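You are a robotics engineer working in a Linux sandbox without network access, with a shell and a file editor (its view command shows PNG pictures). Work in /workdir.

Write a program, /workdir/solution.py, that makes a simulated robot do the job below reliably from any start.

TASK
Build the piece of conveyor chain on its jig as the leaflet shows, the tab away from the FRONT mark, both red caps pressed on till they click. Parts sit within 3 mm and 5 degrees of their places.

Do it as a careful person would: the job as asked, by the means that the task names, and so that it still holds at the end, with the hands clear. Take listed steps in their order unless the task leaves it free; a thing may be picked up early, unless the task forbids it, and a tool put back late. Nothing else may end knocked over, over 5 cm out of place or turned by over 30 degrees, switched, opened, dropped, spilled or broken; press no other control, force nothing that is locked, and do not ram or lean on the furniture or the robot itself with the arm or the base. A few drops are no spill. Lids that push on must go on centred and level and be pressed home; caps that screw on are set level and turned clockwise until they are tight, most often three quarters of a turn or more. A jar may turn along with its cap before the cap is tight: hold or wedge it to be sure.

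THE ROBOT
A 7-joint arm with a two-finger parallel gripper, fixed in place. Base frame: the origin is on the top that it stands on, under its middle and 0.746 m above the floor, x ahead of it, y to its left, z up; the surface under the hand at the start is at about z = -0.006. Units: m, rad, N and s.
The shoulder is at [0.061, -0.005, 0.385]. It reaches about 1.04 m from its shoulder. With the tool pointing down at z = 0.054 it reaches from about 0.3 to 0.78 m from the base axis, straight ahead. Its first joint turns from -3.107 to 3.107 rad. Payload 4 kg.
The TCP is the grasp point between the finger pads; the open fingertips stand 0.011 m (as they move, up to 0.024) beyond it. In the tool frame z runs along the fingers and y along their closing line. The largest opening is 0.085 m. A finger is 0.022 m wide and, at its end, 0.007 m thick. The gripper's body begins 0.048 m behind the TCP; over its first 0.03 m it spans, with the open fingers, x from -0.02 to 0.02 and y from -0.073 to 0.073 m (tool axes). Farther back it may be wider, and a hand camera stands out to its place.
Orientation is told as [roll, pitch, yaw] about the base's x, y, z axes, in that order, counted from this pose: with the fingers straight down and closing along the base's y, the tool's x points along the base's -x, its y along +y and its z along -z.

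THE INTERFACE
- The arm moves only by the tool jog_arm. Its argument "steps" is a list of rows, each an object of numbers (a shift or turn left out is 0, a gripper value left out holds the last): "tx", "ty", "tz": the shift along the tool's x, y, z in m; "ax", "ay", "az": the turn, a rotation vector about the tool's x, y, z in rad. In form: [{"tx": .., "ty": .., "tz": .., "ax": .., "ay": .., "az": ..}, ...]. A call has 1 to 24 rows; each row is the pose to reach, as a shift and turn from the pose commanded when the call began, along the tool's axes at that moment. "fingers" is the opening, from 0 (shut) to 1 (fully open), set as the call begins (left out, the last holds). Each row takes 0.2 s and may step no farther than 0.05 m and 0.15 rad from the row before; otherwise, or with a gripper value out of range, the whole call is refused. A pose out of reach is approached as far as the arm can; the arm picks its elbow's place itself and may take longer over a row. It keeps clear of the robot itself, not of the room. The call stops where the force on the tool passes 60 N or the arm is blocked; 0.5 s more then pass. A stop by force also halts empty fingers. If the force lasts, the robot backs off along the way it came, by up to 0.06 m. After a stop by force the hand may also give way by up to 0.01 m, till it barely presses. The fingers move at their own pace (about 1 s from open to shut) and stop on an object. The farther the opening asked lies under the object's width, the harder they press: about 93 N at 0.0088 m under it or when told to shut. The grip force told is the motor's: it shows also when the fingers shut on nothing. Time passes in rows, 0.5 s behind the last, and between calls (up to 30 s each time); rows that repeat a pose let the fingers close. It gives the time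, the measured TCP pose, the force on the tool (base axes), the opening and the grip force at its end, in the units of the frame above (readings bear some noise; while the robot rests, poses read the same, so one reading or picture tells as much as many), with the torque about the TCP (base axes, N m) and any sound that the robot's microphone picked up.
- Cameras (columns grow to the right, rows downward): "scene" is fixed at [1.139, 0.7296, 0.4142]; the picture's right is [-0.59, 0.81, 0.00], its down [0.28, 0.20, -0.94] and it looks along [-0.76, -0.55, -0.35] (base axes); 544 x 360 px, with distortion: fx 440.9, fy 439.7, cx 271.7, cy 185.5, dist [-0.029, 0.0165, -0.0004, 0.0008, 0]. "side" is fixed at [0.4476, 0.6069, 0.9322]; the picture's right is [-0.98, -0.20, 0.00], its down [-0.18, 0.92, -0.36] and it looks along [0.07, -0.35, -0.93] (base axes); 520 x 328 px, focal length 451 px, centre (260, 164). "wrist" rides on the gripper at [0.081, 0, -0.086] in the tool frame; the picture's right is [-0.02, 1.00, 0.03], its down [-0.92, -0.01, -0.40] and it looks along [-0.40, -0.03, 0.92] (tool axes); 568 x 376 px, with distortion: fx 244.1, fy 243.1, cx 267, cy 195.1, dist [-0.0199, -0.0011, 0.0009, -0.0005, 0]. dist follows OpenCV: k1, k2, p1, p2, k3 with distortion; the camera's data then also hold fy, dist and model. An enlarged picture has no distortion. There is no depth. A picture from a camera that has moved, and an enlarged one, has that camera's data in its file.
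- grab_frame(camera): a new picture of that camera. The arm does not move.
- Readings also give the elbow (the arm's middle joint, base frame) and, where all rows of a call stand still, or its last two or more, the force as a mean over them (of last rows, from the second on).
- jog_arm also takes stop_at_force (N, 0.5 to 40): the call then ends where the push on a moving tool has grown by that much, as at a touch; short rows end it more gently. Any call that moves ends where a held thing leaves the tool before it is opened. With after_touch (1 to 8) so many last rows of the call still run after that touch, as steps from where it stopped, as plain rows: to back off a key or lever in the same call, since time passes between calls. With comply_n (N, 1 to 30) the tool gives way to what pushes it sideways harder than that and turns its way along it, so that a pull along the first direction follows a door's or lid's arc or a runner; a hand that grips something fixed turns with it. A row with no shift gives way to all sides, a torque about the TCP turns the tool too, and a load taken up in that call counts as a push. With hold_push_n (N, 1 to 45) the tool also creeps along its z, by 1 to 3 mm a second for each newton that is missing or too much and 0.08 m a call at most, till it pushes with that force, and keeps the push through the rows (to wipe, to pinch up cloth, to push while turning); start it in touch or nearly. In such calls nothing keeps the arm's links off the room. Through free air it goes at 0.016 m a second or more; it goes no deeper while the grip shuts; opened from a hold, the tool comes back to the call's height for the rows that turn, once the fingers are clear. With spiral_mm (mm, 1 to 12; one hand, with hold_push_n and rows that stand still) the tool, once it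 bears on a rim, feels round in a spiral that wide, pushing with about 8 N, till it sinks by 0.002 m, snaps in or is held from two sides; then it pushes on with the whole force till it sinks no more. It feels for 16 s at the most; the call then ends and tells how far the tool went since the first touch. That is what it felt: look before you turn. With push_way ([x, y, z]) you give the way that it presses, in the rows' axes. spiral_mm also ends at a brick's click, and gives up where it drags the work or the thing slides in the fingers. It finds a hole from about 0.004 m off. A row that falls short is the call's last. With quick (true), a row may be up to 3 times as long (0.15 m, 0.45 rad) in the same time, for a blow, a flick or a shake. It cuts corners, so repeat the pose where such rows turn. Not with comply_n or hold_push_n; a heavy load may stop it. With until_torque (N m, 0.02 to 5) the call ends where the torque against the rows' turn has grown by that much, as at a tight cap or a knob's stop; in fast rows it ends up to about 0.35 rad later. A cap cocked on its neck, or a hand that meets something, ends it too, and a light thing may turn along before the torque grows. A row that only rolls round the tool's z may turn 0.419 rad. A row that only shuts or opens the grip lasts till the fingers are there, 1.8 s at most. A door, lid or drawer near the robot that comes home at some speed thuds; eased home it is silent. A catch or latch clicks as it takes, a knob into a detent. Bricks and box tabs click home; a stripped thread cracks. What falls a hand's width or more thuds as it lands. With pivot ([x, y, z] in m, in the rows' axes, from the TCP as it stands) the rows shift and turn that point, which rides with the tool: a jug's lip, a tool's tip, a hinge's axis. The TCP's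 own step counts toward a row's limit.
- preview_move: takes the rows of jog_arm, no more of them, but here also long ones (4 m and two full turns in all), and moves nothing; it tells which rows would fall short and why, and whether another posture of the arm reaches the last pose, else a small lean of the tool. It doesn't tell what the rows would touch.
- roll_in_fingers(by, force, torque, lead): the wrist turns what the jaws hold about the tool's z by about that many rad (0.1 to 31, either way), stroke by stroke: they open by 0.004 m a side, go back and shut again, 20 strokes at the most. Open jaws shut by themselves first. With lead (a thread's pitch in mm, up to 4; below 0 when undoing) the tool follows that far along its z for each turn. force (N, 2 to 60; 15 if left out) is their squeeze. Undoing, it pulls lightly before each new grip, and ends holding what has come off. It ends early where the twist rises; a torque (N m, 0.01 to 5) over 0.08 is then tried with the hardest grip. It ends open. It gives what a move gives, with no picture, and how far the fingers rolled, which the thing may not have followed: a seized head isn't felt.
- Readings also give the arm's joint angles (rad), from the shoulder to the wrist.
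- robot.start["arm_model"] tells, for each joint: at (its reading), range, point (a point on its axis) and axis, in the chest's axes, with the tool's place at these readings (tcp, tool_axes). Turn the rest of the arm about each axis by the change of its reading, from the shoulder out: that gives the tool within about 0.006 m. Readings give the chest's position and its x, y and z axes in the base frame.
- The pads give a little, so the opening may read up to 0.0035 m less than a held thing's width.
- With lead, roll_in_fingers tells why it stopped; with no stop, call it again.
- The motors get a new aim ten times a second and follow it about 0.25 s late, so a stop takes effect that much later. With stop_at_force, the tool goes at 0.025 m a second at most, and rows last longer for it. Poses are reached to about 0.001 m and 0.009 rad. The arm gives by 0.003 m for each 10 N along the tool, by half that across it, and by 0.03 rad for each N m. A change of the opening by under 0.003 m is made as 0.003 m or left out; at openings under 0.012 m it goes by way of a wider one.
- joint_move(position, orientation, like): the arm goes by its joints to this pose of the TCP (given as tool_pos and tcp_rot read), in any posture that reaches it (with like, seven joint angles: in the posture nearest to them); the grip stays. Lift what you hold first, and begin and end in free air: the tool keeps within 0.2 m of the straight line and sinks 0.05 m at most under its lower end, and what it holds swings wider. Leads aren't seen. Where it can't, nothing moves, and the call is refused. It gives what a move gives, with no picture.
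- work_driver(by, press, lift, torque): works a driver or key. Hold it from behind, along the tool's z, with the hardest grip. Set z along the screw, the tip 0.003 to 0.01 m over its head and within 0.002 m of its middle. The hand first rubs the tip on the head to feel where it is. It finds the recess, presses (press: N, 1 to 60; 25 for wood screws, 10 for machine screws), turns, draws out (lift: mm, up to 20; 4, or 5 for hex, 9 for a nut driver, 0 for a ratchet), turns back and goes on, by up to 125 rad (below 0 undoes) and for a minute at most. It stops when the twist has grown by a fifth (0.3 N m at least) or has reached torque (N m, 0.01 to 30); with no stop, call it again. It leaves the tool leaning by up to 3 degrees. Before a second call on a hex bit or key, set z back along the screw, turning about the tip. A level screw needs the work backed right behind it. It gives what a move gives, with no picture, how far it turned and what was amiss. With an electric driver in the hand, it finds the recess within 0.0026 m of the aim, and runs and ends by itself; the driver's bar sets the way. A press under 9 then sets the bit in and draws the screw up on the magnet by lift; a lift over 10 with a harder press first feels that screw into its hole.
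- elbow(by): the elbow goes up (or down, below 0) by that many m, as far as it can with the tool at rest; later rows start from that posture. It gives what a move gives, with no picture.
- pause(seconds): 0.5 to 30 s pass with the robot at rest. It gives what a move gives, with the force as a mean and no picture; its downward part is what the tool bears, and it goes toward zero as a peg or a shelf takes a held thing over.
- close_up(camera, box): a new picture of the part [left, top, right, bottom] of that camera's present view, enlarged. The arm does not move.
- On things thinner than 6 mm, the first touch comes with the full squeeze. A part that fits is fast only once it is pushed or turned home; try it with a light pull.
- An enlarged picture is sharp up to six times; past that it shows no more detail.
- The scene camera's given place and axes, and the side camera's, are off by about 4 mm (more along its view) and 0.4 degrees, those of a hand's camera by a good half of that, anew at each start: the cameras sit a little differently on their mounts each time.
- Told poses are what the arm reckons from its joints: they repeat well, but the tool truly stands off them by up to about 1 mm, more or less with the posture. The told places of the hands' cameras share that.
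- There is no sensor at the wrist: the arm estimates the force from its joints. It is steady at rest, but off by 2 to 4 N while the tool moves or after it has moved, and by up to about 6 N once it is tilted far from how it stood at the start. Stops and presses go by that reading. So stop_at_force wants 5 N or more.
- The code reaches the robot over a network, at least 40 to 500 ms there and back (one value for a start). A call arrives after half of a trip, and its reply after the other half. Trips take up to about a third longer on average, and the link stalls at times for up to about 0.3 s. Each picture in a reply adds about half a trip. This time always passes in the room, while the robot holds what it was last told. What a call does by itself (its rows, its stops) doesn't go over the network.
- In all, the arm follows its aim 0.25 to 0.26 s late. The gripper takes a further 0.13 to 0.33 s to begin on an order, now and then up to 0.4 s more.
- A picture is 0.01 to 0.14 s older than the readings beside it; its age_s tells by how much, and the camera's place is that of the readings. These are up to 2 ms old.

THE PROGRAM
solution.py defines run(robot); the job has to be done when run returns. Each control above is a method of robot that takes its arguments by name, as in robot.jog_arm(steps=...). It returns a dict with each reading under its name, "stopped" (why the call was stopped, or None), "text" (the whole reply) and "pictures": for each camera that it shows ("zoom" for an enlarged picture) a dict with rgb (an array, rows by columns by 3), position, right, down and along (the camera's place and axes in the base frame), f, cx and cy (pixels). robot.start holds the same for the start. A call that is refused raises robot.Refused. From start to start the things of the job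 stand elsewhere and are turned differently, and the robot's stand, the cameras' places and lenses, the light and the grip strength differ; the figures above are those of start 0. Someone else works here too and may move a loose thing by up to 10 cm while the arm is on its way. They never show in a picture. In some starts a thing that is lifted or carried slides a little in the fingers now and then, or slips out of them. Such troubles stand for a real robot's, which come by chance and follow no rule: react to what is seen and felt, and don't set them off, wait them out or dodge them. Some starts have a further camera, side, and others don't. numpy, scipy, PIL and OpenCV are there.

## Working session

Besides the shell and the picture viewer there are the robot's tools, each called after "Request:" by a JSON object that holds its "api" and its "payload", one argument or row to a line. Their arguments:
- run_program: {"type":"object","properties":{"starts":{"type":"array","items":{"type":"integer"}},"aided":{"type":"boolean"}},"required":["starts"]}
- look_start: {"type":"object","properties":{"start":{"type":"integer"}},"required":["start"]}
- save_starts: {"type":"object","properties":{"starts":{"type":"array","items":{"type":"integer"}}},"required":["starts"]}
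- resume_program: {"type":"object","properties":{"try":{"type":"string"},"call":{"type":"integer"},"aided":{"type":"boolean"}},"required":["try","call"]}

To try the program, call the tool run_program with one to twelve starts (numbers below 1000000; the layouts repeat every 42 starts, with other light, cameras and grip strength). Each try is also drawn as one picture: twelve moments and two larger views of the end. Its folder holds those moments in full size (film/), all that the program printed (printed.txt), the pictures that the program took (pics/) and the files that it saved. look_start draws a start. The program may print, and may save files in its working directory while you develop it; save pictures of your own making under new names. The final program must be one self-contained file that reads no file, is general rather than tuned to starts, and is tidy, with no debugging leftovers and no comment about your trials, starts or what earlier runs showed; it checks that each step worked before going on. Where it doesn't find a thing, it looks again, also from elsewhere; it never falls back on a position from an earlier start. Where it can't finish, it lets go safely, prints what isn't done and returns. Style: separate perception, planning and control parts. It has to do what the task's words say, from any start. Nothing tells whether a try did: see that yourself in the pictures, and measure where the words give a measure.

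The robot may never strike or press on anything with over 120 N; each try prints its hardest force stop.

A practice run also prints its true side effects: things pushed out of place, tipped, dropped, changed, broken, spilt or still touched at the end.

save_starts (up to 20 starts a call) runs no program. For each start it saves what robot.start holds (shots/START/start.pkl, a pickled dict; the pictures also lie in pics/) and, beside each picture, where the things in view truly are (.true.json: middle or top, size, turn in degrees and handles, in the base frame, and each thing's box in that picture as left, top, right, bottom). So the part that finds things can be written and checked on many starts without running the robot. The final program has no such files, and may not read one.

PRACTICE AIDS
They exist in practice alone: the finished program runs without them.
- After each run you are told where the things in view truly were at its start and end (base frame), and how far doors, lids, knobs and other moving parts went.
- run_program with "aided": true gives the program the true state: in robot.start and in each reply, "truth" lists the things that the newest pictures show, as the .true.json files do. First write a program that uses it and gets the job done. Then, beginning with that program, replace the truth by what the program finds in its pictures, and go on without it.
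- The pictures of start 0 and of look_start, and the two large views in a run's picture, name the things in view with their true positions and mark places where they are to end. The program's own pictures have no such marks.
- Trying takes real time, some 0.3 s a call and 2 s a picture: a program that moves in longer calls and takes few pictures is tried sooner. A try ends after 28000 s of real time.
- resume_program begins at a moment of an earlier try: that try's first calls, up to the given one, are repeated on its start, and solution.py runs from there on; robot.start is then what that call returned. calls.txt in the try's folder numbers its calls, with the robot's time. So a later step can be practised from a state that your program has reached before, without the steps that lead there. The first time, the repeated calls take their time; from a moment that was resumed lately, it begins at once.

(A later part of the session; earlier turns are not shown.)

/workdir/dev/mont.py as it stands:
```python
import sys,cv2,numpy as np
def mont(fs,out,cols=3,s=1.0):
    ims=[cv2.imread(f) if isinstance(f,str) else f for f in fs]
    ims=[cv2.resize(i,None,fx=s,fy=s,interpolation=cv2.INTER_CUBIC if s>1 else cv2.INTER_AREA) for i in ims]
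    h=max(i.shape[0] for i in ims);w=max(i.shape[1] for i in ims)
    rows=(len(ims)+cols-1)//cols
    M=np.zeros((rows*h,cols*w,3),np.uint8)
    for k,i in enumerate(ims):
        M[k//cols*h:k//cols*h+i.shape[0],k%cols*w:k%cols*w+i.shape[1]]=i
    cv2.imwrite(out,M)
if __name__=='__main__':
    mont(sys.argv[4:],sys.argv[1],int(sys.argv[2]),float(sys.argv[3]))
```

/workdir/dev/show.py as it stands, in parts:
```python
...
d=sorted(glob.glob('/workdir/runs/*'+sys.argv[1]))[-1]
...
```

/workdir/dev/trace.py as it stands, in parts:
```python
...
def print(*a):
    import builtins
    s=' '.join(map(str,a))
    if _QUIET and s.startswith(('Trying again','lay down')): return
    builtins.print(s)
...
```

Request:
{"api": "run_program", "payload": {
  "starts": [8,55,17,19,42,43,45,46,47,48]
}}

```text
start 8: the program ran to its end; ended at 1132 s after 513 calls; force stops 0; side effects: none; picture: runs/024_start8/film.png
truly, at the start (base frame, m): pin link middle [0.438, 0.082, 0.02], turned -152.0 degrees; bush link middle [0.26, 0.033, 0.008], turned -1.0 degrees; inner link plate middle [0.707, 0.036, 0.011], turned 0.0 degrees; bush link middle [0.259, 0.239, 0.008], turned -143.0 degrees; inner link plate middle [0.716, 0.098, 0.011], turned 179.0 degrees; chain roller middle [0.351, 0.213, 0.004], turned -165.0 degrees; chain roller middle [0.513, 0.066, 0.004], turned -54.0 degrees; chain roller middle [0.588, 0.055, 0.004], turned -122.0 degrees; chain roller middle [0.538, 0.28, 0.004], turned 5.0 degrees; tab plate middle [0.774, 0.252, 0.005], turned -138.0 degrees; pin cap middle [0.46, -0.041, 0.002], turned -81.0 degrees; pin cap middle [0.511, -0.029, 0.002], turned 29.0 degrees; link plate rest middle [0.714, 0.101, 0.001], turned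 -1.0 degrees
truly, at the end (base frame, m): pin link middle [0.464, 0.158, 0.042], turned -178.0 degrees; bush link middle [0.514, 0.159, 0.038], turned 2.0 degrees; inner link plate middle [0.514, 0.159, 0.05], turned 2.0 degrees; bush link middle [0.413, 0.156, 0.038], turned -178.0 degrees; inner link plate middle [0.413, 0.156, 0.05], turned -178.0 degrees; chain roller middle [0.439, 0.157, 0.038], turned 108.0 degrees; chain roller middle [0.388, 0.156, 0.038], turned 81.0 degrees; chain roller middle [0.54, 0.16, 0.038], turned -119.0 degrees; chain roller middle [0.489, 0.158, 0.038], turned -29.0 degrees; tab plate middle [0.464, 0.162, 0.065], turned 2.0 degrees; pin cap middle [0.489, 0.158, 0.066], turned -52.0 degrees; pin cap middle [0.439, 0.157, 0.066], turned 44.0 degrees; leaflet middle [0.553, 0.437, 0.127], turned 0.0 degrees; link plate rest middle [0.714, 0.099, 0.001], turned -1.0 degrees
The chain is built.
real 1709 s

start 55: the program ran to its end; ended at 1288 s after 565 calls; force stops 0; side effects: none; picture: runs/024_start55/film.png
truly, at the start (base frame, m): pin link middle [0.168, 0.749, 0.026], turned -175.0 degrees; bush link middle [0.327, 0.662, 0.014], turned -88.0 degrees; inner link plate middle [-0.123, 0.484, 0.018], turned 71.0 degrees; bush link middle [0.456, 0.546, 0.014], turned -129.0 degrees; inner link plate middle [-0.072, 0.447, 0.018], turned -128.0 degrees; chain roller middle [0.286, 0.551, 0.01], turned -130.0 degrees; chain roller middle [0.191, 0.636, 0.01], turned 114.0 degrees; chain roller middle [0.019, 0.487, 0.01], turned 124.0 degrees; chain roller middle [0.236, 0.451, 0.01], turned 44.0 degrees; tab plate middle [0.093, 0.433, 0.029], turned -119.0 degrees; pin cap middle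 [0.119, 0.56, 0.008], turned 92.0 degrees; pin cap middle [-0.013, 0.554, 0.008], turned 77.0 degrees; leaflet middle [0.332, 0.265, 0.128], turned -134.0 degrees; link plate rest middle [-0.07, 0.444, 0.007], turned -122.0 degrees
truly, at the end (base frame, m): pin link middle [0.168, 0.531, 0.049], turned -141.0 degrees; bush link middle [0.208, 0.564, 0.045], turned -140.0 degrees; inner link plate middle [0.128, 0.498, 0.058], turned 39.0 degrees; bush link middle [0.128, 0.498, 0.045], turned 40.0 degrees; inner link plate middle [0.208, 0.564, 0.058], turned 40.0 degrees; chain roller middle [0.227, 0.581, 0.045], turned -119.0 degrees; chain roller middle [0.148, 0.515, 0.045], turned 153.0 degrees; chain roller middle [0.109, 0.482, 0.045], turned 104.0 degrees; chain roller middle [0.188, 0.547, 0.045], turned 44.0 degrees; tab plate middle [0.171, 0.528, 0.073], turned -141.0 degrees; pin cap middle [0.188, 0.548, 0.074], turned 177.0 degrees; pin cap middle [0.148, 0.515, 0.074], turned 31.0 degrees; leaflet middle [0.332, 0.265, 0.128], turned -134.0 degrees; link plate rest middle [-0.068, 0.443, 0.007], turned -122.0 degrees
The chain is built.
real 1891 s

start 17: the program ran to its end; ended at 1923 s after 880 calls; force stops 0; side effects: none; picture: runs/024_start17/film.png
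truly, at the start (base frame, m): pin link middle [0.614, -0.01, 0.022], turned -114.0 degrees; bush link middle [0.741, 0.04, 0.011], turned -130.0 degrees; inner link plate middle [0.33, 0.026, 0.014], turned -18.0 degrees; bush link middle [0.802, -0.184, 0.011], turned 18.0 degrees; inner link plate middle [0.304, -0.022, 0.014], turned -14.0 degrees; chain roller middle [0.492, 0.052, 0.007], turned 80.0 degrees; chain roller middle [0.718, -0.038, 0.007], turned 32.0 degrees; chain roller middle [0.374, -0.186, 0.007], turned 95.0 degrees; chain roller middle [0.429, -0.039, 0.007], turned 71.0 degrees; tab plate middle [0.302, -0.231, 0.008], turned -161.0 degrees; pin cap middle [0.537, -0.017, 0.005], turned 45.0 degrees; pin cap middle [0.551, 0.03, 0.005], turned -83.0 degrees; leaflet middle [0.503, -0.395, 0.124], turned -176.0 degrees; link plate rest middle [0.299, -0.027, 0.005], turned 153.0 degrees
truly, at the end (base frame, m): pin link middle [0.532, -0.098, 0.043], turned 3.0 degrees; bush link middle [0.58, -0.095, 0.04], turned 3.0 degrees; inner link plate middle [0.58, -0.095, 0.051], turned 3.0 degrees; bush link middle [0.484, -0.1, 0.04], turned 3.0 degrees; inner link plate middle [0.484, -0.1, 0.051], turned 3.0 degrees; chain roller middle [0.556, -0.096, 0.04], turned 23.0 degrees; chain roller middle [0.46, -0.101, 0.04], turned 107.0 degrees; chain roller middle [0.508, -0.099, 0.04], turned -43.0 degrees; chain roller middle [0.604, -0.094, 0.04], turned 74.0 degrees; tab plate middle [0.532, -0.102, 0.065], turned -177.0 degrees; pin cap middle [0.556, -0.097, 0.067], turned 44.0 degrees; pin cap middle [0.51, 0.144, 0.005], turned -129.0 degrees; leaflet middle [0.503, -0.396, 0.124], turned -176.0 degrees; link plate rest middle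 [0.299, -0.027, 0.005], turned 153.0 degrees
Stopped because the cap did not click. Not fitted: cap, cap.
real 3370 s

start 19: the program ran to its end; ended at 1191 s after 478 calls; force stops 0; side effects: none; picture: runs/024_start19/film.png
truly, at the start (base frame, m): pin link middle [0.317, 0.369, 0.018], turned -71.0 degrees; bush link middle [0.284, 0.197, 0.007], turned -145.0 degrees; inner link plate middle [0.379, 0.555, 0.011], turned -102.0 degrees; bush link middle [0.357, 0.07, 0.007], turned 51.0 degrees; inner link plate middle [0.317, 0.572, 0.011], turned 98.0 degrees; chain roller middle [0.406, 0.306, 0.002], turned 176.0 degrees; chain roller middle [0.175, 0.589, 0.002], turned 103.0 degrees; chain roller middle [0.344, 0.476, 0.002], turned -66.0 degrees; chain roller middle [0.321, 0.267, 0.002], turned 93.0 degrees; tab plate middle [0.47, 0.592, 0.004], turned -119.0 degrees; pin cap middle [0.422, 0.425, 0.001], turned -169.0 degrees; pin cap middle [0.422, 0.479, 0.001], turned 4.0 degrees
truly, at the end (base frame, m): pin link middle [0.23, 0.414, 0.04], turned -96.0 degrees; bush link middle [0.225, 0.365, 0.036], turned -96.0 degrees; inner link plate middle [0.269, 0.491, 0.009], turned -90.0 degrees; bush link middle [0.234, 0.463, 0.036], turned 84.0 degrees; inner link plate middle [0.225, 0.365, 0.048], turned 84.0 degrees; chain roller middle [0.237, 0.488, 0.036], turned -129.0 degrees; chain roller middle [0.232, 0.439, 0.036], turned 42.0 degrees; chain roller middle [0.223, 0.34, 0.036], turned -37.0 degrees; chain roller middle [0.227, 0.389, 0.036], turned 151.0 degrees; tab plate middle [0.47, 0.592, 0.004], turned -119.0 degrees; pin cap middle [0.422, 0.425, 0.001], turned -169.0 degrees; pin cap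 middle [0.422, 0.479, 0.001], turned 4.0 degrees; link plate rest middle [0.318, 0.573, 0.001], turned 74.0 degrees; leaflet middle [-0.061, 0.537, 0.125], turned 79.0 degrees
Stopped because the fingers can't get at the inner plate. Not fitted: inner plate, tab plate, cap, cap.
real 1972 s

start 42: the program ran to its end; ended at 1755 s after 844 calls; force stops 0; side effects: none; picture: runs/024_start42/film.png
truly, at the start (base frame, m): pin link middle [0.743, 0.2, 0.021], turned -159.0 degrees; bush link middle [0.743, 0.328, 0.009], turned 51.0 degrees; inner link plate middle [0.256, 0.378, 0.012], turned 169.0 degrees; bush link middle [0.631, 0.298, 0.009], turned 57.0 degrees; inner link plate middle [0.242, 0.317, 0.012], turned -29.0 degrees; chain roller middle [0.325, 0.451, 0.005], turned 121.0 degrees; chain roller middle [0.453, 0.185, 0.005], turned -78.0 degrees; chain roller middle [0.583, 0.459, 0.005], turned 146.0 degrees; chain roller middle [0.378, 0.162, 0.005], turned 40.0 degrees; tab plate middle [0.562, 0.193, 0.006], turned 29.0 degrees; pin cap middle [0.534, 0.323, 0.003], turned -174.0 degrees; pin cap middle [0.476, 0.424, 0.003], turned 123.0 degrees; leaflet middle [0.428, -0.008, 0.124], turned -174.0 degrees
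truly, at the end (base frame, m): pin link middle [0.472, 0.264, 0.043], turned 179.0 degrees; bush link middle [0.421, 0.265, 0.04], turned -1.0 degrees; inner link plate middle [0.421, 0.264, 0.052], turned 179.0 degrees; bush link middle [0.523, 0.262, 0.04], turned -2.0 degrees; inner link plate middle [0.524, 0.263, 0.052], turned 178.0 degrees; chain roller middle [0.395, 0.265, 0.039], turned 39.0 degrees; chain roller middle [0.498, 0.264, 0.039], turned -23.0 degrees; chain roller middle [0.446, 0.264, 0.039], turned 144.0 degrees; chain roller middle [0.549, 0.261, 0.039], turned 38.0 degrees; tab plate middle [0.472, 0.259, 0.067], turned 179.0 degrees; pin cap middle [0.447, 0.264, 0.068], turned 13.0 degrees; pin cap middle [0.498, 0.263, 0.068], turned 91.0 degrees; leaflet middle [0.428, -0.017, 0.124], turned -175.0 degrees; link plate rest middle [0.235, 0.316, 0.002], turned 160.0 degrees
The chain is built.
real 2412 s

start 43: the program ran to its end; ended at 1423 s after 662 calls; force stops 0; side effects: none; picture: runs/024_start43/film.png
truly, at the start (base frame, m): pin link middle [0.756, -0.193, 0.026], turned -107.0 degrees; bush link middle [0.635, -0.288, 0.015], turned 70.0 degrees; inner link plate middle [0.473, 0.235, 0.018], turned 127.0 degrees; bush link middle [0.569, -0.223, 0.015], turned -27.0 degrees; inner link plate middle [0.424, 0.207, 0.018], turned 106.0 degrees; chain roller middle [0.736, -0.075, 0.01], turned 14.0 degrees; chain roller middle [0.622, 0.045, 0.01], turned 117.0 degrees; chain roller middle [0.557, 0.093, 0.01], turned 171.0 degrees; chain roller middle [0.815, -0.055, 0.01], turned 31.0 degrees; tab plate middle [0.677, 0.095, 0.012], turned 57.0 degrees; pin cap middle [0.779, 0.005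, 0.008], turned 44.0 degrees; pin cap middle [0.625, 0.164, 0.008], turned 67.0 degrees; link plate rest middle [0.417, 0.206, 0.008], turned 116.0 degrees
truly, at the end (base frame, m): pin link middle [0.542, -0.049, 0.049], turned -42.0 degrees; bush link middle [0.504, -0.014, 0.045], turned 139.0 degrees; inner link plate middle [0.504, -0.015, 0.058], turned 139.0 degrees; bush link middle [0.58, -0.083, 0.045], turned -42.0 degrees; inner link plate middle [0.581, -0.083, 0.058], turned 138.0 degrees; chain roller middle [0.524, -0.031, 0.045], turned -161.0 degrees; chain roller middle [0.6, -0.1, 0.045], turned 44.0 degrees; chain roller middle [0.561, -0.066, 0.045], turned 158.0 degrees; chain roller middle [0.485, 0.002, 0.045], turned 93.0 degrees; tab plate middle [0.539, -0.052, 0.072], turned 138.0 degrees; pin cap middle [0.523, -0.031, 0.073], turned 31.0 degrees; pin cap middle [0.561, -0.066, 0.073], turned -24.0 degrees; leaflet middle [0.332, -0.247, 0.143], turned 132.0 degrees; link plate rest middle [0.42, 0.207, 0.008], turned 116.0 degrees
The chain is built.
real 2270 s

start 45: the program ran to its end; ended at 1887 s after 444 calls; force stops 0; side effects: none; picture: runs/024_start45/film.png
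truly, at the start (base frame, m): pin link middle [0.636, 0.264, 0.017], turned -113.0 degrees; bush link middle [0.547, 0.167, 0.006], turned 127.0 degrees; inner link plate middle [0.189, 0.344, 0.01], turned 15.0 degrees; bush link middle [0.617, 0.408, 0.006], turned -97.0 degrees; inner link plate middle [0.204, 0.292, 0.01], turned 175.0 degrees; chain roller middle [0.275, 0.169, 0.002], turned 169.0 degrees; chain roller middle [0.736, 0.252, 0.002], turned 124.0 degrees; chain roller middle [0.428, 0.196, 0.002], turned -113.0 degrees; chain roller middle [0.369, 0.401, 0.002], turned 37.0 degrees; tab plate middle [0.244, 0.495, 0.003], turned 42.0 degrees; pin cap middle [0.535, 0.447, 0.0], turned -173.0 degrees; pin cap middle [0.432, 0.459, 0.0], turned -178.0 degrees; leaflet middle [0.458, -0.021, 0.134], turned -179.0 degrees
truly, at the end (base frame, m): pin link middle [0.421, 0.273, 0.039], turned 177.0 degrees; bush link middle [0.471, 0.27, 0.036], turned 176.0 degrees; inner link plate middle [0.19, 0.346, 0.01], turned 15.0 degrees; bush link middle [0.368, 0.276, 0.066], turned -4.0 degrees; inner link plate middle [0.2, 0.307, 0.01], turned 170.0 degrees; chain roller middle [0.275, 0.169, 0.002], turned 169.0 degrees; chain roller middle [0.736, 0.252, 0.002], turned 124.0 degrees; chain roller middle [0.428, 0.196, 0.002], turned -113.0 degrees; chain roller middle [0.369, 0.401, 0.002], turned 37.0 degrees; tab plate middle [0.244, 0.495, 0.003], turned 42.0 degrees; pin cap middle [0.535, 0.447, 0.0], turned -173.0 degrees; pin cap middle [0.432, 0.459, 0.0], turned -178.0 degrees; link plate rest middle [0.206, 0.283, 0.0], turned -166.0 degrees; leaflet middle [0.458, -0.021, 0.134], turned -179.0 degrees
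Stopped because the fingers can't get at the bush link. Not fitted: bush link, roller, roller, roller, roller, inner plate, inner plate, tab plate, cap, cap.
real 3007 s

start 46: the program ran to its end; ended at 908 s after 432 calls; force stops 0; side effects: none; picture: runs/024_start46/film.png
truly, at the start (base frame, m): pin link middle [0.345, 0.162, 0.024], turned 6.0 degrees; bush link middle [0.51, 0.017, 0.013], turned 170.0 degrees; inner link plate middle [0.716, 0.225, 0.016], turned 23.0 degrees; bush link middle [0.394, -0.03, 0.013], turned 132.0 degrees; inner link plate middle [0.683, 0.283, 0.016], turned 31.0 degrees; chain roller middle [0.486, 0.336, 0.009], turned -49.0 degrees; chain roller middle [0.443, 0.24, 0.009], turned -136.0 degrees; chain roller middle [0.63, 0.147, 0.009], turned -6.0 degrees; chain roller middle [0.706, 0.069, 0.009], turned -41.0 degrees; tab plate middle [0.708, 0.358, 0.016], turned 10.0 degrees; pin cap middle [0.416, 0.022, 0.007], turned 58.0 degrees; pin cap middle [0.566, 0.139, 0.007], turned 73.0 degrees
truly, at the end (base frame, m): pin link middle [0.501, 0.169, 0.045], turned 39.0 degrees; bush link middle [0.463, 0.139, 0.042], turned -142.0 degrees; inner link plate middle [0.539, 0.199, 0.054], turned 39.0 degrees; bush link middle [0.539, 0.2, 0.042], turned -141.0 degrees; inner link plate middle [0.463, 0.139, 0.054], turned 39.0 degrees; chain roller middle [0.52, 0.184, 0.042], turned -70.0 degrees; chain roller middle [0.444, 0.124, 0.042], turned -157.0 degrees; chain roller middle [0.482, 0.154, 0.042], turned -28.0 degrees; chain roller middle [0.558, 0.215, 0.042], turned -32.0 degrees; tab plate middle [0.498, 0.173, 0.068], turned 39.0 degrees; pin cap middle [0.482,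 0.154, 0.069], turned 67.0 degrees; pin cap middle [0.52, 0.184, 0.069], turned 101.0 degrees; leaflet middle [0.359, 0.449, 0.136], turned 32.0 degrees; link plate rest middle [0.682, 0.285, 0.007], turned 28.0 degrees
The chain is built.
real 1488 s

start 47: the program ran to its end; ended at 1370 s after 578 calls; force stops 0; side effects: none; picture: runs/024_start47/film.png
truly, at the start (base frame, m): pin link middle [0.157, 0.628, 0.022], turned 26.0 degrees; bush link middle [0.128, 0.284, 0.011], turned -56.0 degrees; inner link plate middle [0.386, 0.775, 0.016], turned -92.0 degrees; bush link middle [0.163, 0.473, 0.011], turned 49.0 degrees; inner link plate middle [0.324, 0.77, 0.016], turned -101.0 degrees; chain roller middle [0.183, 0.364, 0.007], turned 4.0 degrees; chain roller middle [0.408, 0.328, 0.007], turned 166.0 degrees; chain roller middle [0.314, 0.468, 0.007], turned 163.0 degrees; chain roller middle [0.429, 0.448, 0.007], turned 148.0 degrees; tab plate middle [0.464, 0.593, 0.009], turned 50.0 degrees; pin cap middle [0.361, 0.57, 0.005], turned 121.0 degrees; pin cap middle [0.474, 0.633, 0.005], turned 21.0 degrees
truly, at the end (base frame, m): pin link middle [0.25, 0.519, 0.043], turned 84.0 degrees; bush link middle [0.256, 0.567, 0.04], turned -97.0 degrees; inner link plate middle [0.255, 0.566, 0.052], turned -97.0 degrees; bush link middle [0.245, 0.471, 0.04], turned -97.0 degrees; inner link plate middle [0.245, 0.471, 0.052], turned -97.0 degrees; chain roller middle [0.248, 0.495, 0.04], turned -158.0 degrees; chain roller middle [0.259, 0.591, 0.04], turned 95.0 degrees; chain roller middle [0.242, 0.447, 0.04], turned 157.0 degrees; chain roller middle [0.252, 0.543, 0.04], turned 170.0 degrees; tab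 plate middle [0.246, 0.519, 0.066], turned 83.0 degrees; pin cap middle [0.248, 0.495, 0.066], turned 176.0 degrees; pin cap middle [0.253, 0.543, 0.066], turned 20.0 degrees; leaflet middle [-0.036, 0.642, 0.133], turned 76.0 degrees; link plate rest middle [0.322, 0.773, 0.005], turned 90.0 degrees
The chain is built.
real 2014 s

start 48: the program ran to its end; ended at 1422 s after 633 calls; force stops 0; side effects: none; picture: runs/024_start48/film.png
truly, at the start (base frame, m): pin link middle [0.368, 0.071, 0.023], turned 97.0 degrees; bush link middle [0.273, 0.067, 0.011], turned 82.0 degrees; inner link plate middle [0.738, 0.171, 0.015], turned 57.0 degrees; bush link middle [0.425, -0.205, 0.011], turned 2.0 degrees; inner link plate middle [0.691, 0.211, 0.015], turned 52.0 degrees; chain roller middle [0.512, -0.077, 0.007], turned -48.0 degrees; chain roller middle [0.719, 0.028, 0.007], turned 107.0 degrees; chain roller middle [0.651, 0.107, 0.007], turned 121.0 degrees; chain roller middle [0.514, 0.0, 0.007], turned 15.0 degrees; tab plate middle [0.7, 0.28, 0.015], turned -145.0 degrees; pin cap middle [0.596, 0.017, 0.005], turned -87.0 degrees; pin cap middle [0.756, 0.051, 0.005], turned 67.0 degrees; leaflet middle [0.421, 0.398, 0.135], turned 34.0 degrees
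truly, at the end (base frame, m): pin link middle [0.532, 0.101, 0.046], turned 38.0 degrees; bush link middle [0.49, 0.069, 0.043], turned -142.0 degrees; inner link plate middle [0.572, 0.133, 0.055], turned -142.0 degrees; bush link middle [0.572, 0.133, 0.043], turned 38.0 degrees; inner link plate middle [0.491, 0.068, 0.055], turned 38.0 degrees; chain roller middle [0.47, 0.053, 0.042], turned -17.0 degrees; chain roller middle [0.592, 0.148, 0.042], turned -14.0 degrees; chain roller middle [0.511, 0.085, 0.042], turned 94.0 degrees; chain roller middle [0.552, 0.117, 0.042], turned -5.0 degrees; tab plate middle [0.529, 0.104, 0.07], turned 38.0 degrees; pin cap middle [0.511, 0.085, 0.071], turned -99.0 degrees; pin cap middle [0.552, 0.117, 0.071], turned 139.0 degrees; link plate rest middle [0.685, 0.212, 0.005], turned 49.0 degrees; leaflet middle [0.42, 0.4, 0.135], turned 34.0 degrees
The chain is built.
real 2268 s
```

```bash
cd /workdir; python3 dev/summ.py 024 | cut -c1-230
```

```text
## 024_start17
  pin link 0 : g0#5 DROP[-61,-59,64] 3vx3 g45#15 in 
  bush link -50 : g0#21 DROP[-117,-51,86] g0#27 in 
  bush link 50 : g25#33 DROP[-201,79,86] g0#39 in 
  roller 25 : g0#58 DROP[77,31,90] g0#66 in 
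  roller 75 : g0#72 DROP[-82,-30,98] g0#81 in 
  inner plate 50 : g5#93 !did not close  g0#100 lay g0#108 in 
  tab plate 0 : g0#114 DROP[-0,4,98] 3v g53#123 lay g0#130 in 
  cap -25 : g0#136 in !did not clickx16 
## 024_start19
  bush link 50 : g0#17 DROP[-178,-97,88] g0#23 in 
  roller -75 : g0#29 DROP[61,-98,59] !is no longer w g0#42 in 
  roller 25 : g0#54 DROP[74,25,89] g0#62 in 
  roller 75 : g0#68 !slipped out of g0#76 in 
  inner plate -50 : g0#82 DROP[72,-39,86] g0#91 !slipped out of g0#100 !slipped out of g0#109 in 
  inner plate 50 : g0#115 DROP[74,-31,83] nudge !can't get at nudge !can't get at nudge !can't get at nudge !can't get at nudge !can't get at nudge !can't get at nudge !can't get at nudge !can't get at nudge !can't get at nudge !c
## 024_start42
  bush link 50 : g10#17 DROP[23,-6,100] g0#23 in 
  roller -75 : g0#29 DROP[-64,9,91] 3v g0#42 in 
  roller -25 : nudge !can't get at nudge !can't get at 3v nudge !can't get at nudge !can't get at 3v nudge !can't get at nudge !can't get at 3v nudge !can't get at nudge !can't get at nudge !can't get at nudge ...
  roller 75 : g0#143 DROP[76,-3,95] g0#151 in 
  inner plate -50 : g0#157 DROP[175,-38,82] 3v g7#167 in 
  inner plate 50 : g0#173 DROP[85,-23,82] 3v g11#182 in 
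  tab plate 0 : g0#188 DROP[-49,28,96] g0#195 in 
  cap -25 : g0#201 DROP[-42,-30,87] 3v g0#213 in 
  cap 25 : g26#219 lay g0#225 in 
## 024_start43
  bush link -50 : !is no longer w g0#16 DROP[-53,19,96] g0#23 in 
  roller -75 : g0#35 DROP[-57,-27,82] 3v g32#43 !jams on its wa lay STR g0#54 in 
  roller 25 : g0#66 DROP[22,-2,96] g0#74 in 
  roller 75 : g10#80 DROP[46,-18,92] 3v g38#89 in 
  inner plate -50 : g0#100 DROP[52,-37,85] g0#109 in 
  inner plate 50 : g0#115 DROP[53,-3,87] 3v g9#125 lay g2#135 in 
  tab plate 0 : g0#141 DROP[-2,-30,94] 3v g26#149 lay g0#156 in 
  cap -25 : g0#162 DROP[-23,-3,102] 3v 
## 024_start45
  bush link 50 : g0#17 DROP[47,-2,100] 3v nudge !can't get at 3v nudge !can't get at 3v nudge !can't get at 3v nudge !can't get at 3v nudge !can't get at 3v nudge !can't get at 3v nudge ...
## 024_start46
  bush link 50 : !is no longer w g0#22 DROP[-118,-106,89] g0#28 in 
  tab plate 0 : 3v g11#71 DROP[124,10,92] 3v g7#79 in 
  cap -25 : g0#85 DROP[-6,-21,88] g0#92 in 
  cap 25 : g0#98 DROP[21,-23,95] g0#104 in 
## 024_start47
  pin link 0 : g0#5 DROP[69,74,64] g0#9 in 
  bush link -50 : g0#15 DROP[-52,28,102] g0#21 in 
  bush link 50 : g0#27 DROP[-200,79,86] g0#33 in 
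  roller -25 : g0#45 DROP[-52,10,93] 3v g61#54 in 
  roller 75 : g0#68 DROP[39,-26,91] 3v g20#77 lay g0#85 in 
  inner plate 50 : g31#97 DROP[245,-93,51] 3v g20#106 in 
  cap -25 : g0#118 DROP[-7,-23,89] 3v g31#125 lay g0#131 in 
## 024_start48
  pin link 0 : g0#5 DROP[-84,44,78] 3v g45#10 in 
  bush link -50 : g15#16 DROP[-106,43,86] g0#23 in 
  roller -75 : g0#37 DROP[-75,0,96] g0#45 in 
  roller -25 : g0#51 DROP[-24,-1,96] 3v 
  roller 75 : g0#67 DROP[80,-32,84] g0#75 in 
  inner plate 50 : g0#87 DROP[128,-35,74] 3v g8#96 in 
  tab plate 0 : 3v g2#104 DROP[82,11,99] g0#111 in 
  cap -25 : g0#120 DROP[-25,-1,102] 3v g25#130 in 
  cap 25 : g0#137 DROP[127,-150,41] 3v g61#144 lay 3v g21#151 lay g0#157 in 
## 024_start55
  bush link -50 : g5#11 DROP[-65,0,98] g0#17 in 
  bush link 50 : g0#23 DROP[27,14,98] g0#30 in 
  roller -75 : 3v g0#37 DROP[-53,31,78] g0#44 in 
  roller -25 : !is no longer w 3v g0#59 in 
  cap -25 : g0#98 DROP[-3,-26,87] 3v g31#106 lay 3v STR g53#113 in 
  cap 25 : g0#119 DROP[39,-20,92] 3v g37#126 lay 3v g53#134 in 
## 024_start8
  bush link -50 : g0#11 DROP[-160,63,84] 3v g45#18 !met something  g45#23 !met something  g20#28 lay g0#34 in 
  roller -75 : g0#46 DROP[-44,-24,91] 3v g0#54 in 
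  roller -25 : g0#60 DROP[-82,38,95] g0#67 in 
  roller 25 : g0#73 !did not close  g0#80 in 
  tab plate 0 : g15#107 DROP[202,56,82] g0#114 in 
  cap -25 : g0#120 DROP[41,-186,33] g0#126 in 
```

```bash
cd /workdir; awk '/== cap -25/{c++} c>=1' runs/024_start17/trace.txt | head -42 | cut -c1-170; echo; awk '/== cap -25/{c++} c>=1' runs/023_start59/trace.txt | grep -v "^  \(update\|held\|jig\)" | head -50 | cut -c1-170
```

```text
== cap -25  t=1272 real 1980
  update #135 0s  c0.98 c0.86
  pregrasp #136 0.95 [1.0, 0.6, 0.1] [0.0, 0.0, 0.0]
  grasp at [0.516, -0.009, 0.024] lean 0 twist -2.1 w 16.5 open 29 held [-0.0, -0.0, 27.8] 
  held #137 False 0.97 [-0.3, -0.2, -0.2] [0.1, -0.4, 0.0]
  opening 16.3
  jig #138 0.71 [0.2, 0.0, 0.0] [0.0, 0.0, -0.0]
  held #139 False 0.97 [0.1, -0.0, -0.1] [0.1, 0.1, 0.0]
  in [0.3, 0.6, 1.3]
    jog t=1312 {} lag [0.5, 0.6, 5.7] F [-4.0, 2.0, 12.0] open 16.3   
    jog t=1314 {} lag [0.6, 0.6, 8.6] F [-6.0, 2.0, 18.0] open 16.3   
    jog t=1316 {} lag [0.5, 0.3, 9.8] F [-6.0, 3.0, 21.0] open 16.3   
    jog t=1317 {} lag [0.5, 0.4, 10.1] F [-7.0, 3.0, 20.0] open 16.1   
    jog t=1318 {} lag [0.6, 0.4, 12.9] F [-8.0, 3.0, 25.0] open 16.1   
    jog t=1320 {} lag [0.7, 0.4, 15.9] F [-10.0, 3.0, 31.0] open 16.1   
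    jog t=1321 {} lag [0.8, 0.3, 18.9] F [-12.0, 4.0, 37.0] open 16.1   
    jog t=1323 {} lag [0.8, 0.3, 21.8] F [-14.0, 4.0, 43.0] open 16.1   
    jog t=1324 {} lag [0.9, 0.3, 24.8] F [-17.0, 5.0, 49.0] open 16.1   
    jog t=1343 {} lag [0.1, -0.1, 6.8] F [-4.0, 2.0, 15.0] open 0.0   
    jog t=1345 {} lag [0.2, -0.1, 9.7] F [-6.0, 2.0, 21.0] open 0.0   
    jog t=1346 {} lag [0.8, -0.3, 12.4] F [-7.0, 2.0, 26.0] open 0.0   
    jog t=1348 {} lag [1.1, -0.2, 15.1] F [-7.0, 2.0, 29.0] open 0.0   
    jog t=1349 {} lag [1.9, -0.2, 17.9] F [-8.0, 2.0, 35.0] open 0.0   
    jog t=1351 {} lag [2.2, -0.4, 20.8] F [-10.0, 3.0, 40.0] open 0.0   
    jog t=1352 {} lag [2.9, -0.6, 23.7] F [-11.0, 3.0, 45.0] open 0.0   
  seated #140 0.96 [-0.1, -0.0, 1.4] [-0.3, -0.1, 0.0]
  RECOVER <run_path>.Trouble: the cap did not click
  update #141 1s cap c0.96 c0.86
  update #142 0s  c0.96 c0.86
    jog t=1380 {} lag [0.1, -0.1, 6.8] F [-5.0, 2.0, 16.0] open 0.0   
    jog t=1382 {} lag [0.2, -0.1, 9.7] F [-7.0, 2.0, 22.0] open 0.0   
    jog t=1383 {} lag [0.4, -0.2, 12.5] F [-7.0, 3.0, 27.0] open 0.0   
    jog t=1385 {} lag [0.9, -0.1, 15.2] F [-8.0, 2.0, 30.0] open 0.0   
    jog t=1386 {} lag [1.4, -0.1, 18.0] F [-10.0, 2.0, 36.0] open 0.0   
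    jog t=1388 {} lag [2.1, -0.3, 20.6] F [-10.0, 4.0, 41.0] open 0.0   
    jog t=1389 {} lag [2.6, -0.4, 23.6] F [-12.0, 4.0, 46.0] open 0.0   
  seated #143 0.96 [-0.2, 0.1, 1.4] [-0.3, -0.0, -0.0]
  RECOVER <run_path>.Trouble: the cap did not click
  update #144 1s cap c0.96 c0.86
  update #145 0s  c0.96 c0.86
    jog t=1418 {} lag [0.5, 0.2, 6.9] F [-3.0, 1.0, 13.0] open 0.0   
    jog t=1419 {} lag [0.5, 0.2, 9.8] F [-4.0, 2.0, 18.0] open 0.0   

== cap -25  t=715 real 1128
  pregrasp #87 0.98 [-0.7, -0.0, -0.1] [0.0, 0.0, 0.0]
  grasp at [0.537, -0.018, 0.024] lean 0 twist 0.0 w 16.4 open 29 held [0.0, 0.0, 27.8] 
  opening 16.5
  in [-0.1, 0.0, 1.0]
    jog t=748 {} lag [0.0, 0.0, 8.3] F [-6.0, 1.0, 16.0] open 16.5   
    jog t=750 {} lag [0.1, 0.0, 11.2] F [-8.0, 1.0, 22.0] open 16.5   
    jog t=751 {} lag [0.4, 0.2, 12.1] F [-7.0, 0.0, 25.0] open 16.5   
    jog t=752 {} lag [0.9, 0.3, 13.4] F [-6.0, 1.0, 29.0] open 16.5   
    jog t=753 {} lag [1.0, 0.3, 16.3] F [-8.0, 1.0, 34.0] open 16.5   
    jog t=754 {} lag [1.1, 0.3, 19.3] F [-10.0, 2.0, 40.0] open 16.5   
    jog t=756 {} lag [1.2, 0.2, 22.2] F [-12.0, 2.0, 45.0] open 16.5   
    jog t=772 {} lag [0.6, -0.2, 6.9] F [-3.0, -1.0, 15.0] open 0.0   
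    jog t=773 {} lag [0.6, -0.3, 9.8] F [-4.0, -1.0, 21.0] open 0.0   
    jog t=774 {} lag [0.7, -0.3, 12.7] F [-6.0, -1.0, 26.0] open 0.0   
    jog t=776 {} lag [0.9, -0.4, 14.8] F [-6.0, 0.0, 30.0] open 0.0  ['heard: snap'] 
  seated #91 0.99 [-0.2, -0.1, -0.4] [0.0, -0.6, -0.0]
== cap 25  t=780 real 1257
  pregrasp #93 1.00 [-0.5, -0.4, 0.0] [0.0, 0.0, 0.0]
  grasp at [0.551, 0.029, 0.024] lean 0 twist -0.1 w 16.4 open 29 held [0.0, 0.0, 27.8] 
  opening 15.9
  in [0.4, -0.0, 1.3]
    jog t=810 {} lag [0.5, 0.1, 5.7] F [-4.0, 1.0, 15.0] open 15.9   
    jog t=812 {} lag [0.6, 0.1, 8.7] F [-5.0, 1.0, 20.0] open 15.9   
    jog t=813 {} lag [0.6, 0.1, 11.5] F [-7.0, 2.0, 26.0] open 15.9   
    jog t=814 {} lag [1.1, -0.2, 12.4] F [-6.0, 4.0, 28.0] open 15.9   
    jog t=815 {} lag [1.4, -0.3, 13.0] F [-7.0, 3.0, 28.0] open 15.9   
    jog t=816 {} lag [1.5, -0.3, 15.6] F [-9.0, 4.0, 35.0] open 15.9   
    jog t=818 {} lag [1.5, -0.3, 18.6] F [-10.0, 4.0, 39.0] open 15.9   
    jog t=819 {} lag [1.5, -0.3, 21.5] F [-12.0, 5.0, 45.0] open 15.9   
    jog t=835 {} lag [1.0, -0.4, 6.8] F [-1.0, -2.0, 17.0] open 0.0   
    jog t=836 {} lag [1.1, -0.6, 9.6] F [-3.0, -2.0, 23.0] open 0.0   
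    jog t=838 {} lag [1.1, -0.7, 12.5] F [-4.0, -1.0, 27.0] open 0.0   
    jog t=839 {} lag [0.7, -0.9, 14.5] F [-5.0, -2.0, 32.0] open 0.0  ['heard: snap'] 
  seated #97 0.99 [0.0, -0.2, 0.3] [0.0, -0.4, -0.0]
  seated #99 0.98 [-0.0, -0.0, -0.5] [0.0, 0.0, 0.0]
  seated #100 0.98 [0.0, 0.0, 0.1] [-0.1, -0.5, 0.0]
```

```bash
cd /workdir; awk '/== inner plate 50/{c++} c>=1' runs/024_start19/trace.txt | head -32 | cut -c1-170; echo; awk '/== bush link 50/{c++} c>=1' runs/024_start45/trace.txt | head -30 | cut -c1-210; echo;  awk '/== roller -75/{c++} c>=1' runs/024_start42/trace.txt | head -60 | cut -c1-190
```

```text
== inner plate 50  t=734 real 1126
  update #114 13s  i0.98 t0.97 c0.98 c0.97
  pregrasp #115 0.97 [-0.3, -0.6, 0.7] [0.0, 0.0, 0.0]
  grasp at [0.38, 0.555, 0.033] lean 0 twist 0.3 w 29.8 open 43 held [0.0, 0.0, 23.7] 
  held #116 False 0.96 [0.1, -0.1, -0.0] [0.0, -0.1, 0.3]
  opening 29.6
  DROP at [74.0, -31.0, 83.0]
  RECOVER <run_path>.Trouble: dropped inner plate on purpose
  update #117 25s inner plate i0.91 t0.97 c0.98 c0.97
  update #118 20s  i0.97 t0.97 c0.98 c0.97
  NUDGE
  RECOVER <run_path>.Trouble: the fingers can't get at the inner plate
  update #119 25s inner plate i0.97 t0.97 c0.98 c0.97
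  update #120 12s  i0.97 t0.97 c0.98 c0.97
  NUDGE
  RECOVER <run_path>.Trouble: the fingers can't get at the inner plate
  update #121 27s inner plate i0.97 t0.97 c0.98 c0.97
  update #122 21s  i0.97 t0.97 c0.98 c0.97
  NUDGE
  RECOVER <run_path>.Trouble: the fingers can't get at the inner plate
  update #123 23s inner plate i0.97 t0.97 c0.98 c0.97
  update #124 23s  i0.97 t0.97 c0.98 c0.97
  NUDGE
  RECOVER <run_path>.Trouble: the fingers can't get at the inner plate
  update #125 14s inner plate i0.97 t0.97 c0.98 c0.97
  update #126 21s  i0.97 t0.97 c0.98 c0.97
  NUDGE
  RECOVER <run_path>.Trouble: the fingers can't get at the inner plate
  update #127 11s inner plate i0.97 t0.97 c0.98 c0.97
  update #128 10s  i0.97 t0.97 c0.98 c0.97
  NUDGE
  RECOVER <run_path>.Trouble: the fingers can't get at the inner plate

== bush link 50  t=176 real 356
  update #16 7s  b0.95 r0.93 r0.92 r0.91 r0.79 i0.99 i0.99 t0.98 c0.94 c0.86
  pregrasp #17 0.89 [0.7, 0.1, -0.6] [0.0, 0.0, -0.1]
  grasp at [0.617, 0.408, 0.016] lean 0 twist -0.7 w 66.1 open 79 held [0.0, -0.0, 25.2] 
  held #18 False 0.89 [-0.1, 0.0, -0.0] [-0.1, 0.0, -0.2]
  opening 66.1
  DROP at [47.0, -2.0, 100.0]
  RECOVER <run_path>.Trouble: dropped bush link on purpose
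  update #19 65s bush link r0.93 r0.92 r0.91 r0.79 i0.99 i0.99 t0.98 c0.94 c0.86
  update #20 60s bush link r0.93 r0.92 r0.91 r0.79 i0.99 i0.99 t0.98 c0.94 c0.87
  update #21 20s bush link r0.93 r0.93 r0.92 r0.91 i0.99 i0.99 t0.98 c0.94 c0.87
  update #22 70s bush link r0.95 r0.94 r0.93 r0.91 i0.99 i0.99 t0.98 c0.94 c0.91
  update #23 94s bush link r0.95 r0.94 r0.93 r0.91 i0.99 i0.99 t0.98 c0.94 c0.91
  update #24 70s bush link b0.90?t177 r0.95 r0.94 r0.93 r0.91 i1.00 t0.98 c0.94 c0.91
  strewn log25 43s [('#25', '0.86 t177', [217.0, -6.0, 6.0])]
  update #26 37s  b0.86t177 r0.94 r0.93 r0.91 r0.80 i1.00 t0.98 c0.94 c0.91
  jig #27 0.55 [0.3, -0.2, -0.1] [0.0, 0.0, -0.0]
  seated #28 0.65 [-0.1, -0.1, 0.7] [-0.1, 0.0, 0.0]
  NUDGE
    jog t=384 {'fingers': 0.0} lag [-0.1, 0.2, -0.3] F [-1.0, 0.0, -1.0] open 0.0   
    jog t=390 {} lag [-0.3, 0.0, -0.7] F [1.0, 1.0, -0.0] open 0.0   
    jog t=392 {} lag [0.8, -0.1, 0.1] F [-1.0, -2.0, 0.0] open 0.0   
    jog t=395 {'stop_at_force': 7} lag [0.3, -0.6, 3.3] F [1.0, 2.0, 2.0] open 0.0 stopped in row 10: the force on the tool changed by as much as was ask  
    jog t=397 {'stop_at_force': 7} lag [0.5, -0.6, 3.3] F [1.0, 2.0, 2.0] open 0.0 stopped in row 4: the force on the tool changed by as much as was aske  
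    jog t=400 {'stop_at_force': 22} lag [-0.1, 0.2, -0.2] F [-1.0, 2.0, 1.0] open 0.0   
  RECOVER <run_path>.Trouble: the fingers can't get at the bush link
  update #29 61s bush link b0.90?t177 r0.94 r0.93 r0.91 r0.87 i1.00 t0.98 c0.94 c0.94
  strewn log32 28s [('#30', '0.76 t178', [220.0, -1.0, 6.0])]
  update #31 31s  b0.76t178 r0.94 r0.93 r0.91 r0.87 i1.00 t0.98 c0.94 c0.94
  jig #32 0.58 [-0.0, -0.1, -0.3] [0.0, 0.0, -0.1]

== roller -75  t=256 real 449
  update #28 16s  r0.95 r0.94 r0.94 r0.93 i1.00 i0.96 t0.97 c0.94 c0.93
  pregrasp #29 0.84 [-0.6, -0.9, 0.0] [0.0, 0.0, 0.0]
  grasp at [0.452, 0.185, 0.021] lean 0 twist -2.0 w 33.9 open 47 held [0.0, 0.0, 27.5] 
  held #30 False 0.89 [0.0, 0.1, 0.5] [-0.0, -0.7, -0.0]
  opening 33.1
  DROP at [-64.0, 9.0, 91.0]
  RECOVER <run_path>.Trouble: dropped roller on purpose
  update #31 15s roller r0.97 r0.96 r0.94 i1.00 i0.96 t0.97 c0.94 c0.93
  update #32 30s roller r0.97 r0.96 r0.95 i1.00 i0.96 t0.97 c0.94 c0.93
  update #33 5s roller r0.97 r0.96 r0.95 i1.00 i0.96 t0.97 c0.94 c0.93
  update #34 21s roller r0.97 r0.96 r0.95 i1.00 i0.96 t0.97 c0.94 c0.93
  update #35 63s roller r0.97 r0.96 r0.95 r0.59?t90 i1.00 i0.96 t0.97 c0.94 c0.93
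  update #36 39s roller r0.97 r0.96 r0.95 r0.59?t90 i1.00 i0.96 t0.97 c0.94 c0.93
  strewn log37 15s [('#37', '0.70 t90', [55.0, 171.0, 14.0])]
  update #38 5s  r0.97 r0.96 r0.95 r0.70t90 i1.00 i0.96 t0.97 c0.94 c0.93
  jig #39 0.77 [0.2, -0.2, -0.2] [0.0, 0.0, 0.0]
  seated #40 0.75 [-0.4, -0.2, -0.1] [-0.2, 0.0, -0.1]
  seated #41 0.65 [-0.3, -0.2, -0.2] [0.1, -0.1, -0.1]
  pregrasp #42 0.80 [-0.6, -0.7, -0.1] [0.0, 0.0, 0.0]
  grasp at [0.378, 0.162, 0.021] lean 0 twist -1.3 w 33.9 open 47 held [-0.0, 0.0, 27.5] 
  held #43 False 0.92 [-0.0, 0.1, 0.4] [0.0, -0.2, 0.0]
  opening 33.6
  jig #44 0.63 [0.3, -0.8, 0.0] [0.0, 0.0, 0.0]
  held #45 False 0.90 [-0.0, 0.0, 0.1] [0.0, 0.0, 0.0]
  in [0.2, 0.6, -0.1]
  seated #46 0.86 [-0.3, -0.4, -0.1] [0.1, -0.3, 0.0]
== roller -25  t=405 real 763
  update #47 1s  r0.97 r0.96 r0.70t90 i1.00 i0.96 t0.97 c0.94 c0.93
  NUDGE
    jog t=414 {'fingers': 0.0} lag [-0.5, 0.4, -0.0] F [0.0, 0.0, 0.0] open 0.0   
    jog t=420 {} lag [-0.1, 0.0, 0.1] F [-0.0, -0.0, -0.0] open 0.0   
    jog t=421 {} lag [-0.0, 0.1, 0.1] F [-0.0, -0.0, -0.0] open 0.0   
    jog t=423 {'stop_at_force': 7} lag [0.7, 0.6, 5.3] F [0.0, 0.0, 2.0] open 0.0 stopped in row 10: the force on the tool changed by as much as was ask  
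    jog t=424 {'stop_at_force': 7} lag [0.4, 0.1, 5.3] F [0.0, 1.0, -1.0] open 0.0 stopped in row 3: the force on the tool changed by as much as was aske  
    jog t=428 {'stop_at_force': 22} lag [-0.3, 0.1, -0.2] F [1.0, 1.0, -1.0] open 0.0   
  RECOVER <run_path>.Trouble: the fingers can't get at the roller
  update #48 13s roller r0.97 r0.96 r0.70t90 i1.00 i0.96 t0.97 c0.94 c0.93
  update #49 1s  r0.97 r0.96 r0.70t90 i1.00 i0.96 t0.97 c0.94 c0.93
  jig #50 0.76 [0.0, 0.8, -0.2] [0.0, 0.0, -0.0]
  seated #51 0.67 [-0.2, -0.0, -0.1] [-0.0, -0.2, -0.3]
  seated #52 0.64 [-0.4, 0.1, 0.5] [-0.3, -0.4, -0.0]
  NUDGE
    jog t=452 {'fingers': 0.0} lag [-0.1, 0.5, -0.1] F [0.0, 0.0, 0.0] open 0.0   
    jog t=454 {} lag [-0.1, 0.5, -0.4] F [0.0, 1.0, 1.0] open 0.0   
    jog t=457 {'stop_at_force': 7} lag [0.7, 0.5, 5.2] F [0.0, -2.0, 1.0] open 0.0 stopped in row 10: the force on the tool changed by as much as was ask  
    jog t=458 {'stop_at_force': 7} lag [0.6, 0.3, 5.2] F [0.0, -1.0, -1.0] open 0.0 stopped in row 4: the force on the tool changed by as much as was aske  
    jog t=461 {'stop_at_force': 22} lag [0.4, -0.1, -0.0] F [0.0, -1.0, -0.0] open 0.0   
  RECOVER <run_path>.Trouble: the fingers can't get at the roller
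  update #53 5s roller r0.97 r0.96 r0.68?t85 i1.00 i0.96 t0.97 c0.94 c0.93
  strewn log56 16s [('#54', '0.65 t91', [53.0, 171.0, 16.0])]
  update #55 1s  r0.97 r0.96 r0.65t91 i1.00 i0.96 t0.97 c0.94 c0.93
  jig #56 0.67 [-0.1, 0.2, -0.2] [0.0, 0.0, 0.1]
  seated #57 0.78 [-0.3, -0.2, 0.4] [-0.0, -0.3, -0.3]
  seated #58 0.73 [-0.3, 0.1, 0.8] [-0.3, -0.8, 0.0]
  NUDGE
    jog t=505 {'fingers': 0.0} lag [0.1, -0.1, 0.3] F [-0.0, 0.0, -0.0] open 0.0   
    jog t=508 {} lag [0.2, 0.2, -0.2] F [1.0, 2.0, 0.0] open 0.0   
    jog t=510 {'stop_at_force': 7} lag [1.0, 0.6, 4.3] F [-2.0, -1.0, 0.0] open 0.0 stopped in row 10: the force on the tool changed by as much as was ask  
    jog t=512 {'stop_at_force': 7} lag [0.5, 0.3, 4.3] F [-1.0, -0.0, 5.0] open 0.0 stopped in row 4: the force on the tool changed by as much as was aske  
```

```bash
cd /workdir; cat dev/show.py; python3 dev/show.py 024_start19 117-118; cp pics/a.png /tmp/a1.png; python3 dev/show.py 024_start45 24-28; cp pics/a.png /tmp/a2.png; python3 dev/show.py 024_start42 37-38; cp pics/a.png /tmp/a3.png; python3 -c "
import cv2,numpy as np
I=[cv2.imread('/tmp/a%d.png'%k) for k in (1,2,3)];print([i.shape for i in I])
cv2.imwrite('pics/a.png',np.vstack([np.hstack([I[0][:300,:600],I[2][:300,:600]]),I[1]]))"
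```

```text
import sys,pickle,cv2,glob
from mont import mont
d=sorted(glob.glob('/workdir/runs/*'+sys.argv[1]))[-1]
L,I=pickle.load(open(d+'/log.pkl','rb'));ks=[]
for a in sys.argv[2:]:
    ks+=list(range(int(a.split('-')[0]),min(int(a.split('-')[-1])+1,len(I))))
ims=[cv2.imdecode(I[k],1) for k in ks]
if len(ims)>6 and any(i.shape[1]==300 for i in ims): mont([cv2.resize(i,(300,300*i.shape[0]//i.shape[1]),interpolation=cv2.INTER_AREA) for i in ims],'/workdir/pics/a.png',6 if len(ims)>12 else 4,.85 if len(ims)>12 else 1)
else: mont(ims,'/workdir/pics/a.png',3 if len(ims)!=4 else 2)
[(377, 1704, 3), (754, 1704, 3), (377, 1704, 3)]Traceback (most recent call last):
  File "<string>", line 4, in <module>
    cv2.imwrite('pics/a.png',np.vstack([np.hstack([I[0][:300,:600],I[2][:300,:600]]),I[1]]))
                             ~~~~~~~~~^^^^^^^^^^^^^^^^^^^^^^^^^^^^^^^^^^^^^^^^^^^^^^^^^^^^^
    return _nx.concatenate(arrs, 0, dtype=dtype, casting=casting)
           ~~~~~~~~~~~~~~~^^^^^^^^^^^^^^^^^^^^^^^^^^^^^^^^^^^^^^^
ValueError: all the input array dimensions except for the concatenation axis must match exactly, but along dimension 1, the array at index 0 has size 1200 and the array at index 1 has size 1704
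```

View /workdir/pics/a.png

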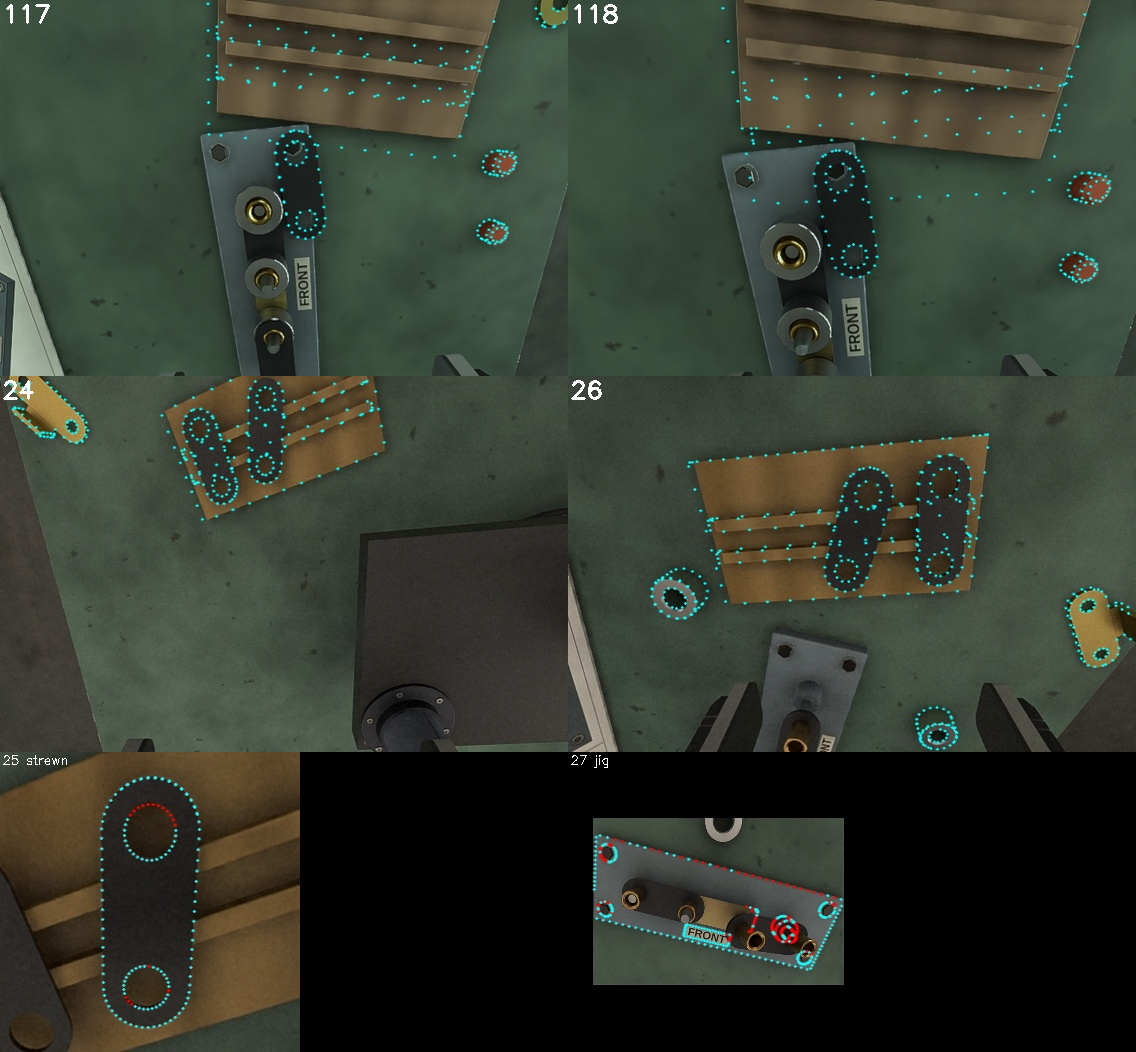

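```bash
cd /workdir; python3 -c "
import cv2,numpy as np
I=[cv2.imread('/tmp/a%d.png'%k) for k in (1,2,3)]
cv2.imwrite('pics/a.png',np.vstack([I[0][:376,:1136],np.hstack([I[1][:376,:568],I[1][:376,1136:]]),np.hstack([I[1][:300,568:1136],I[1][377:677,:568]])]))"
```

```text
(no output)
```

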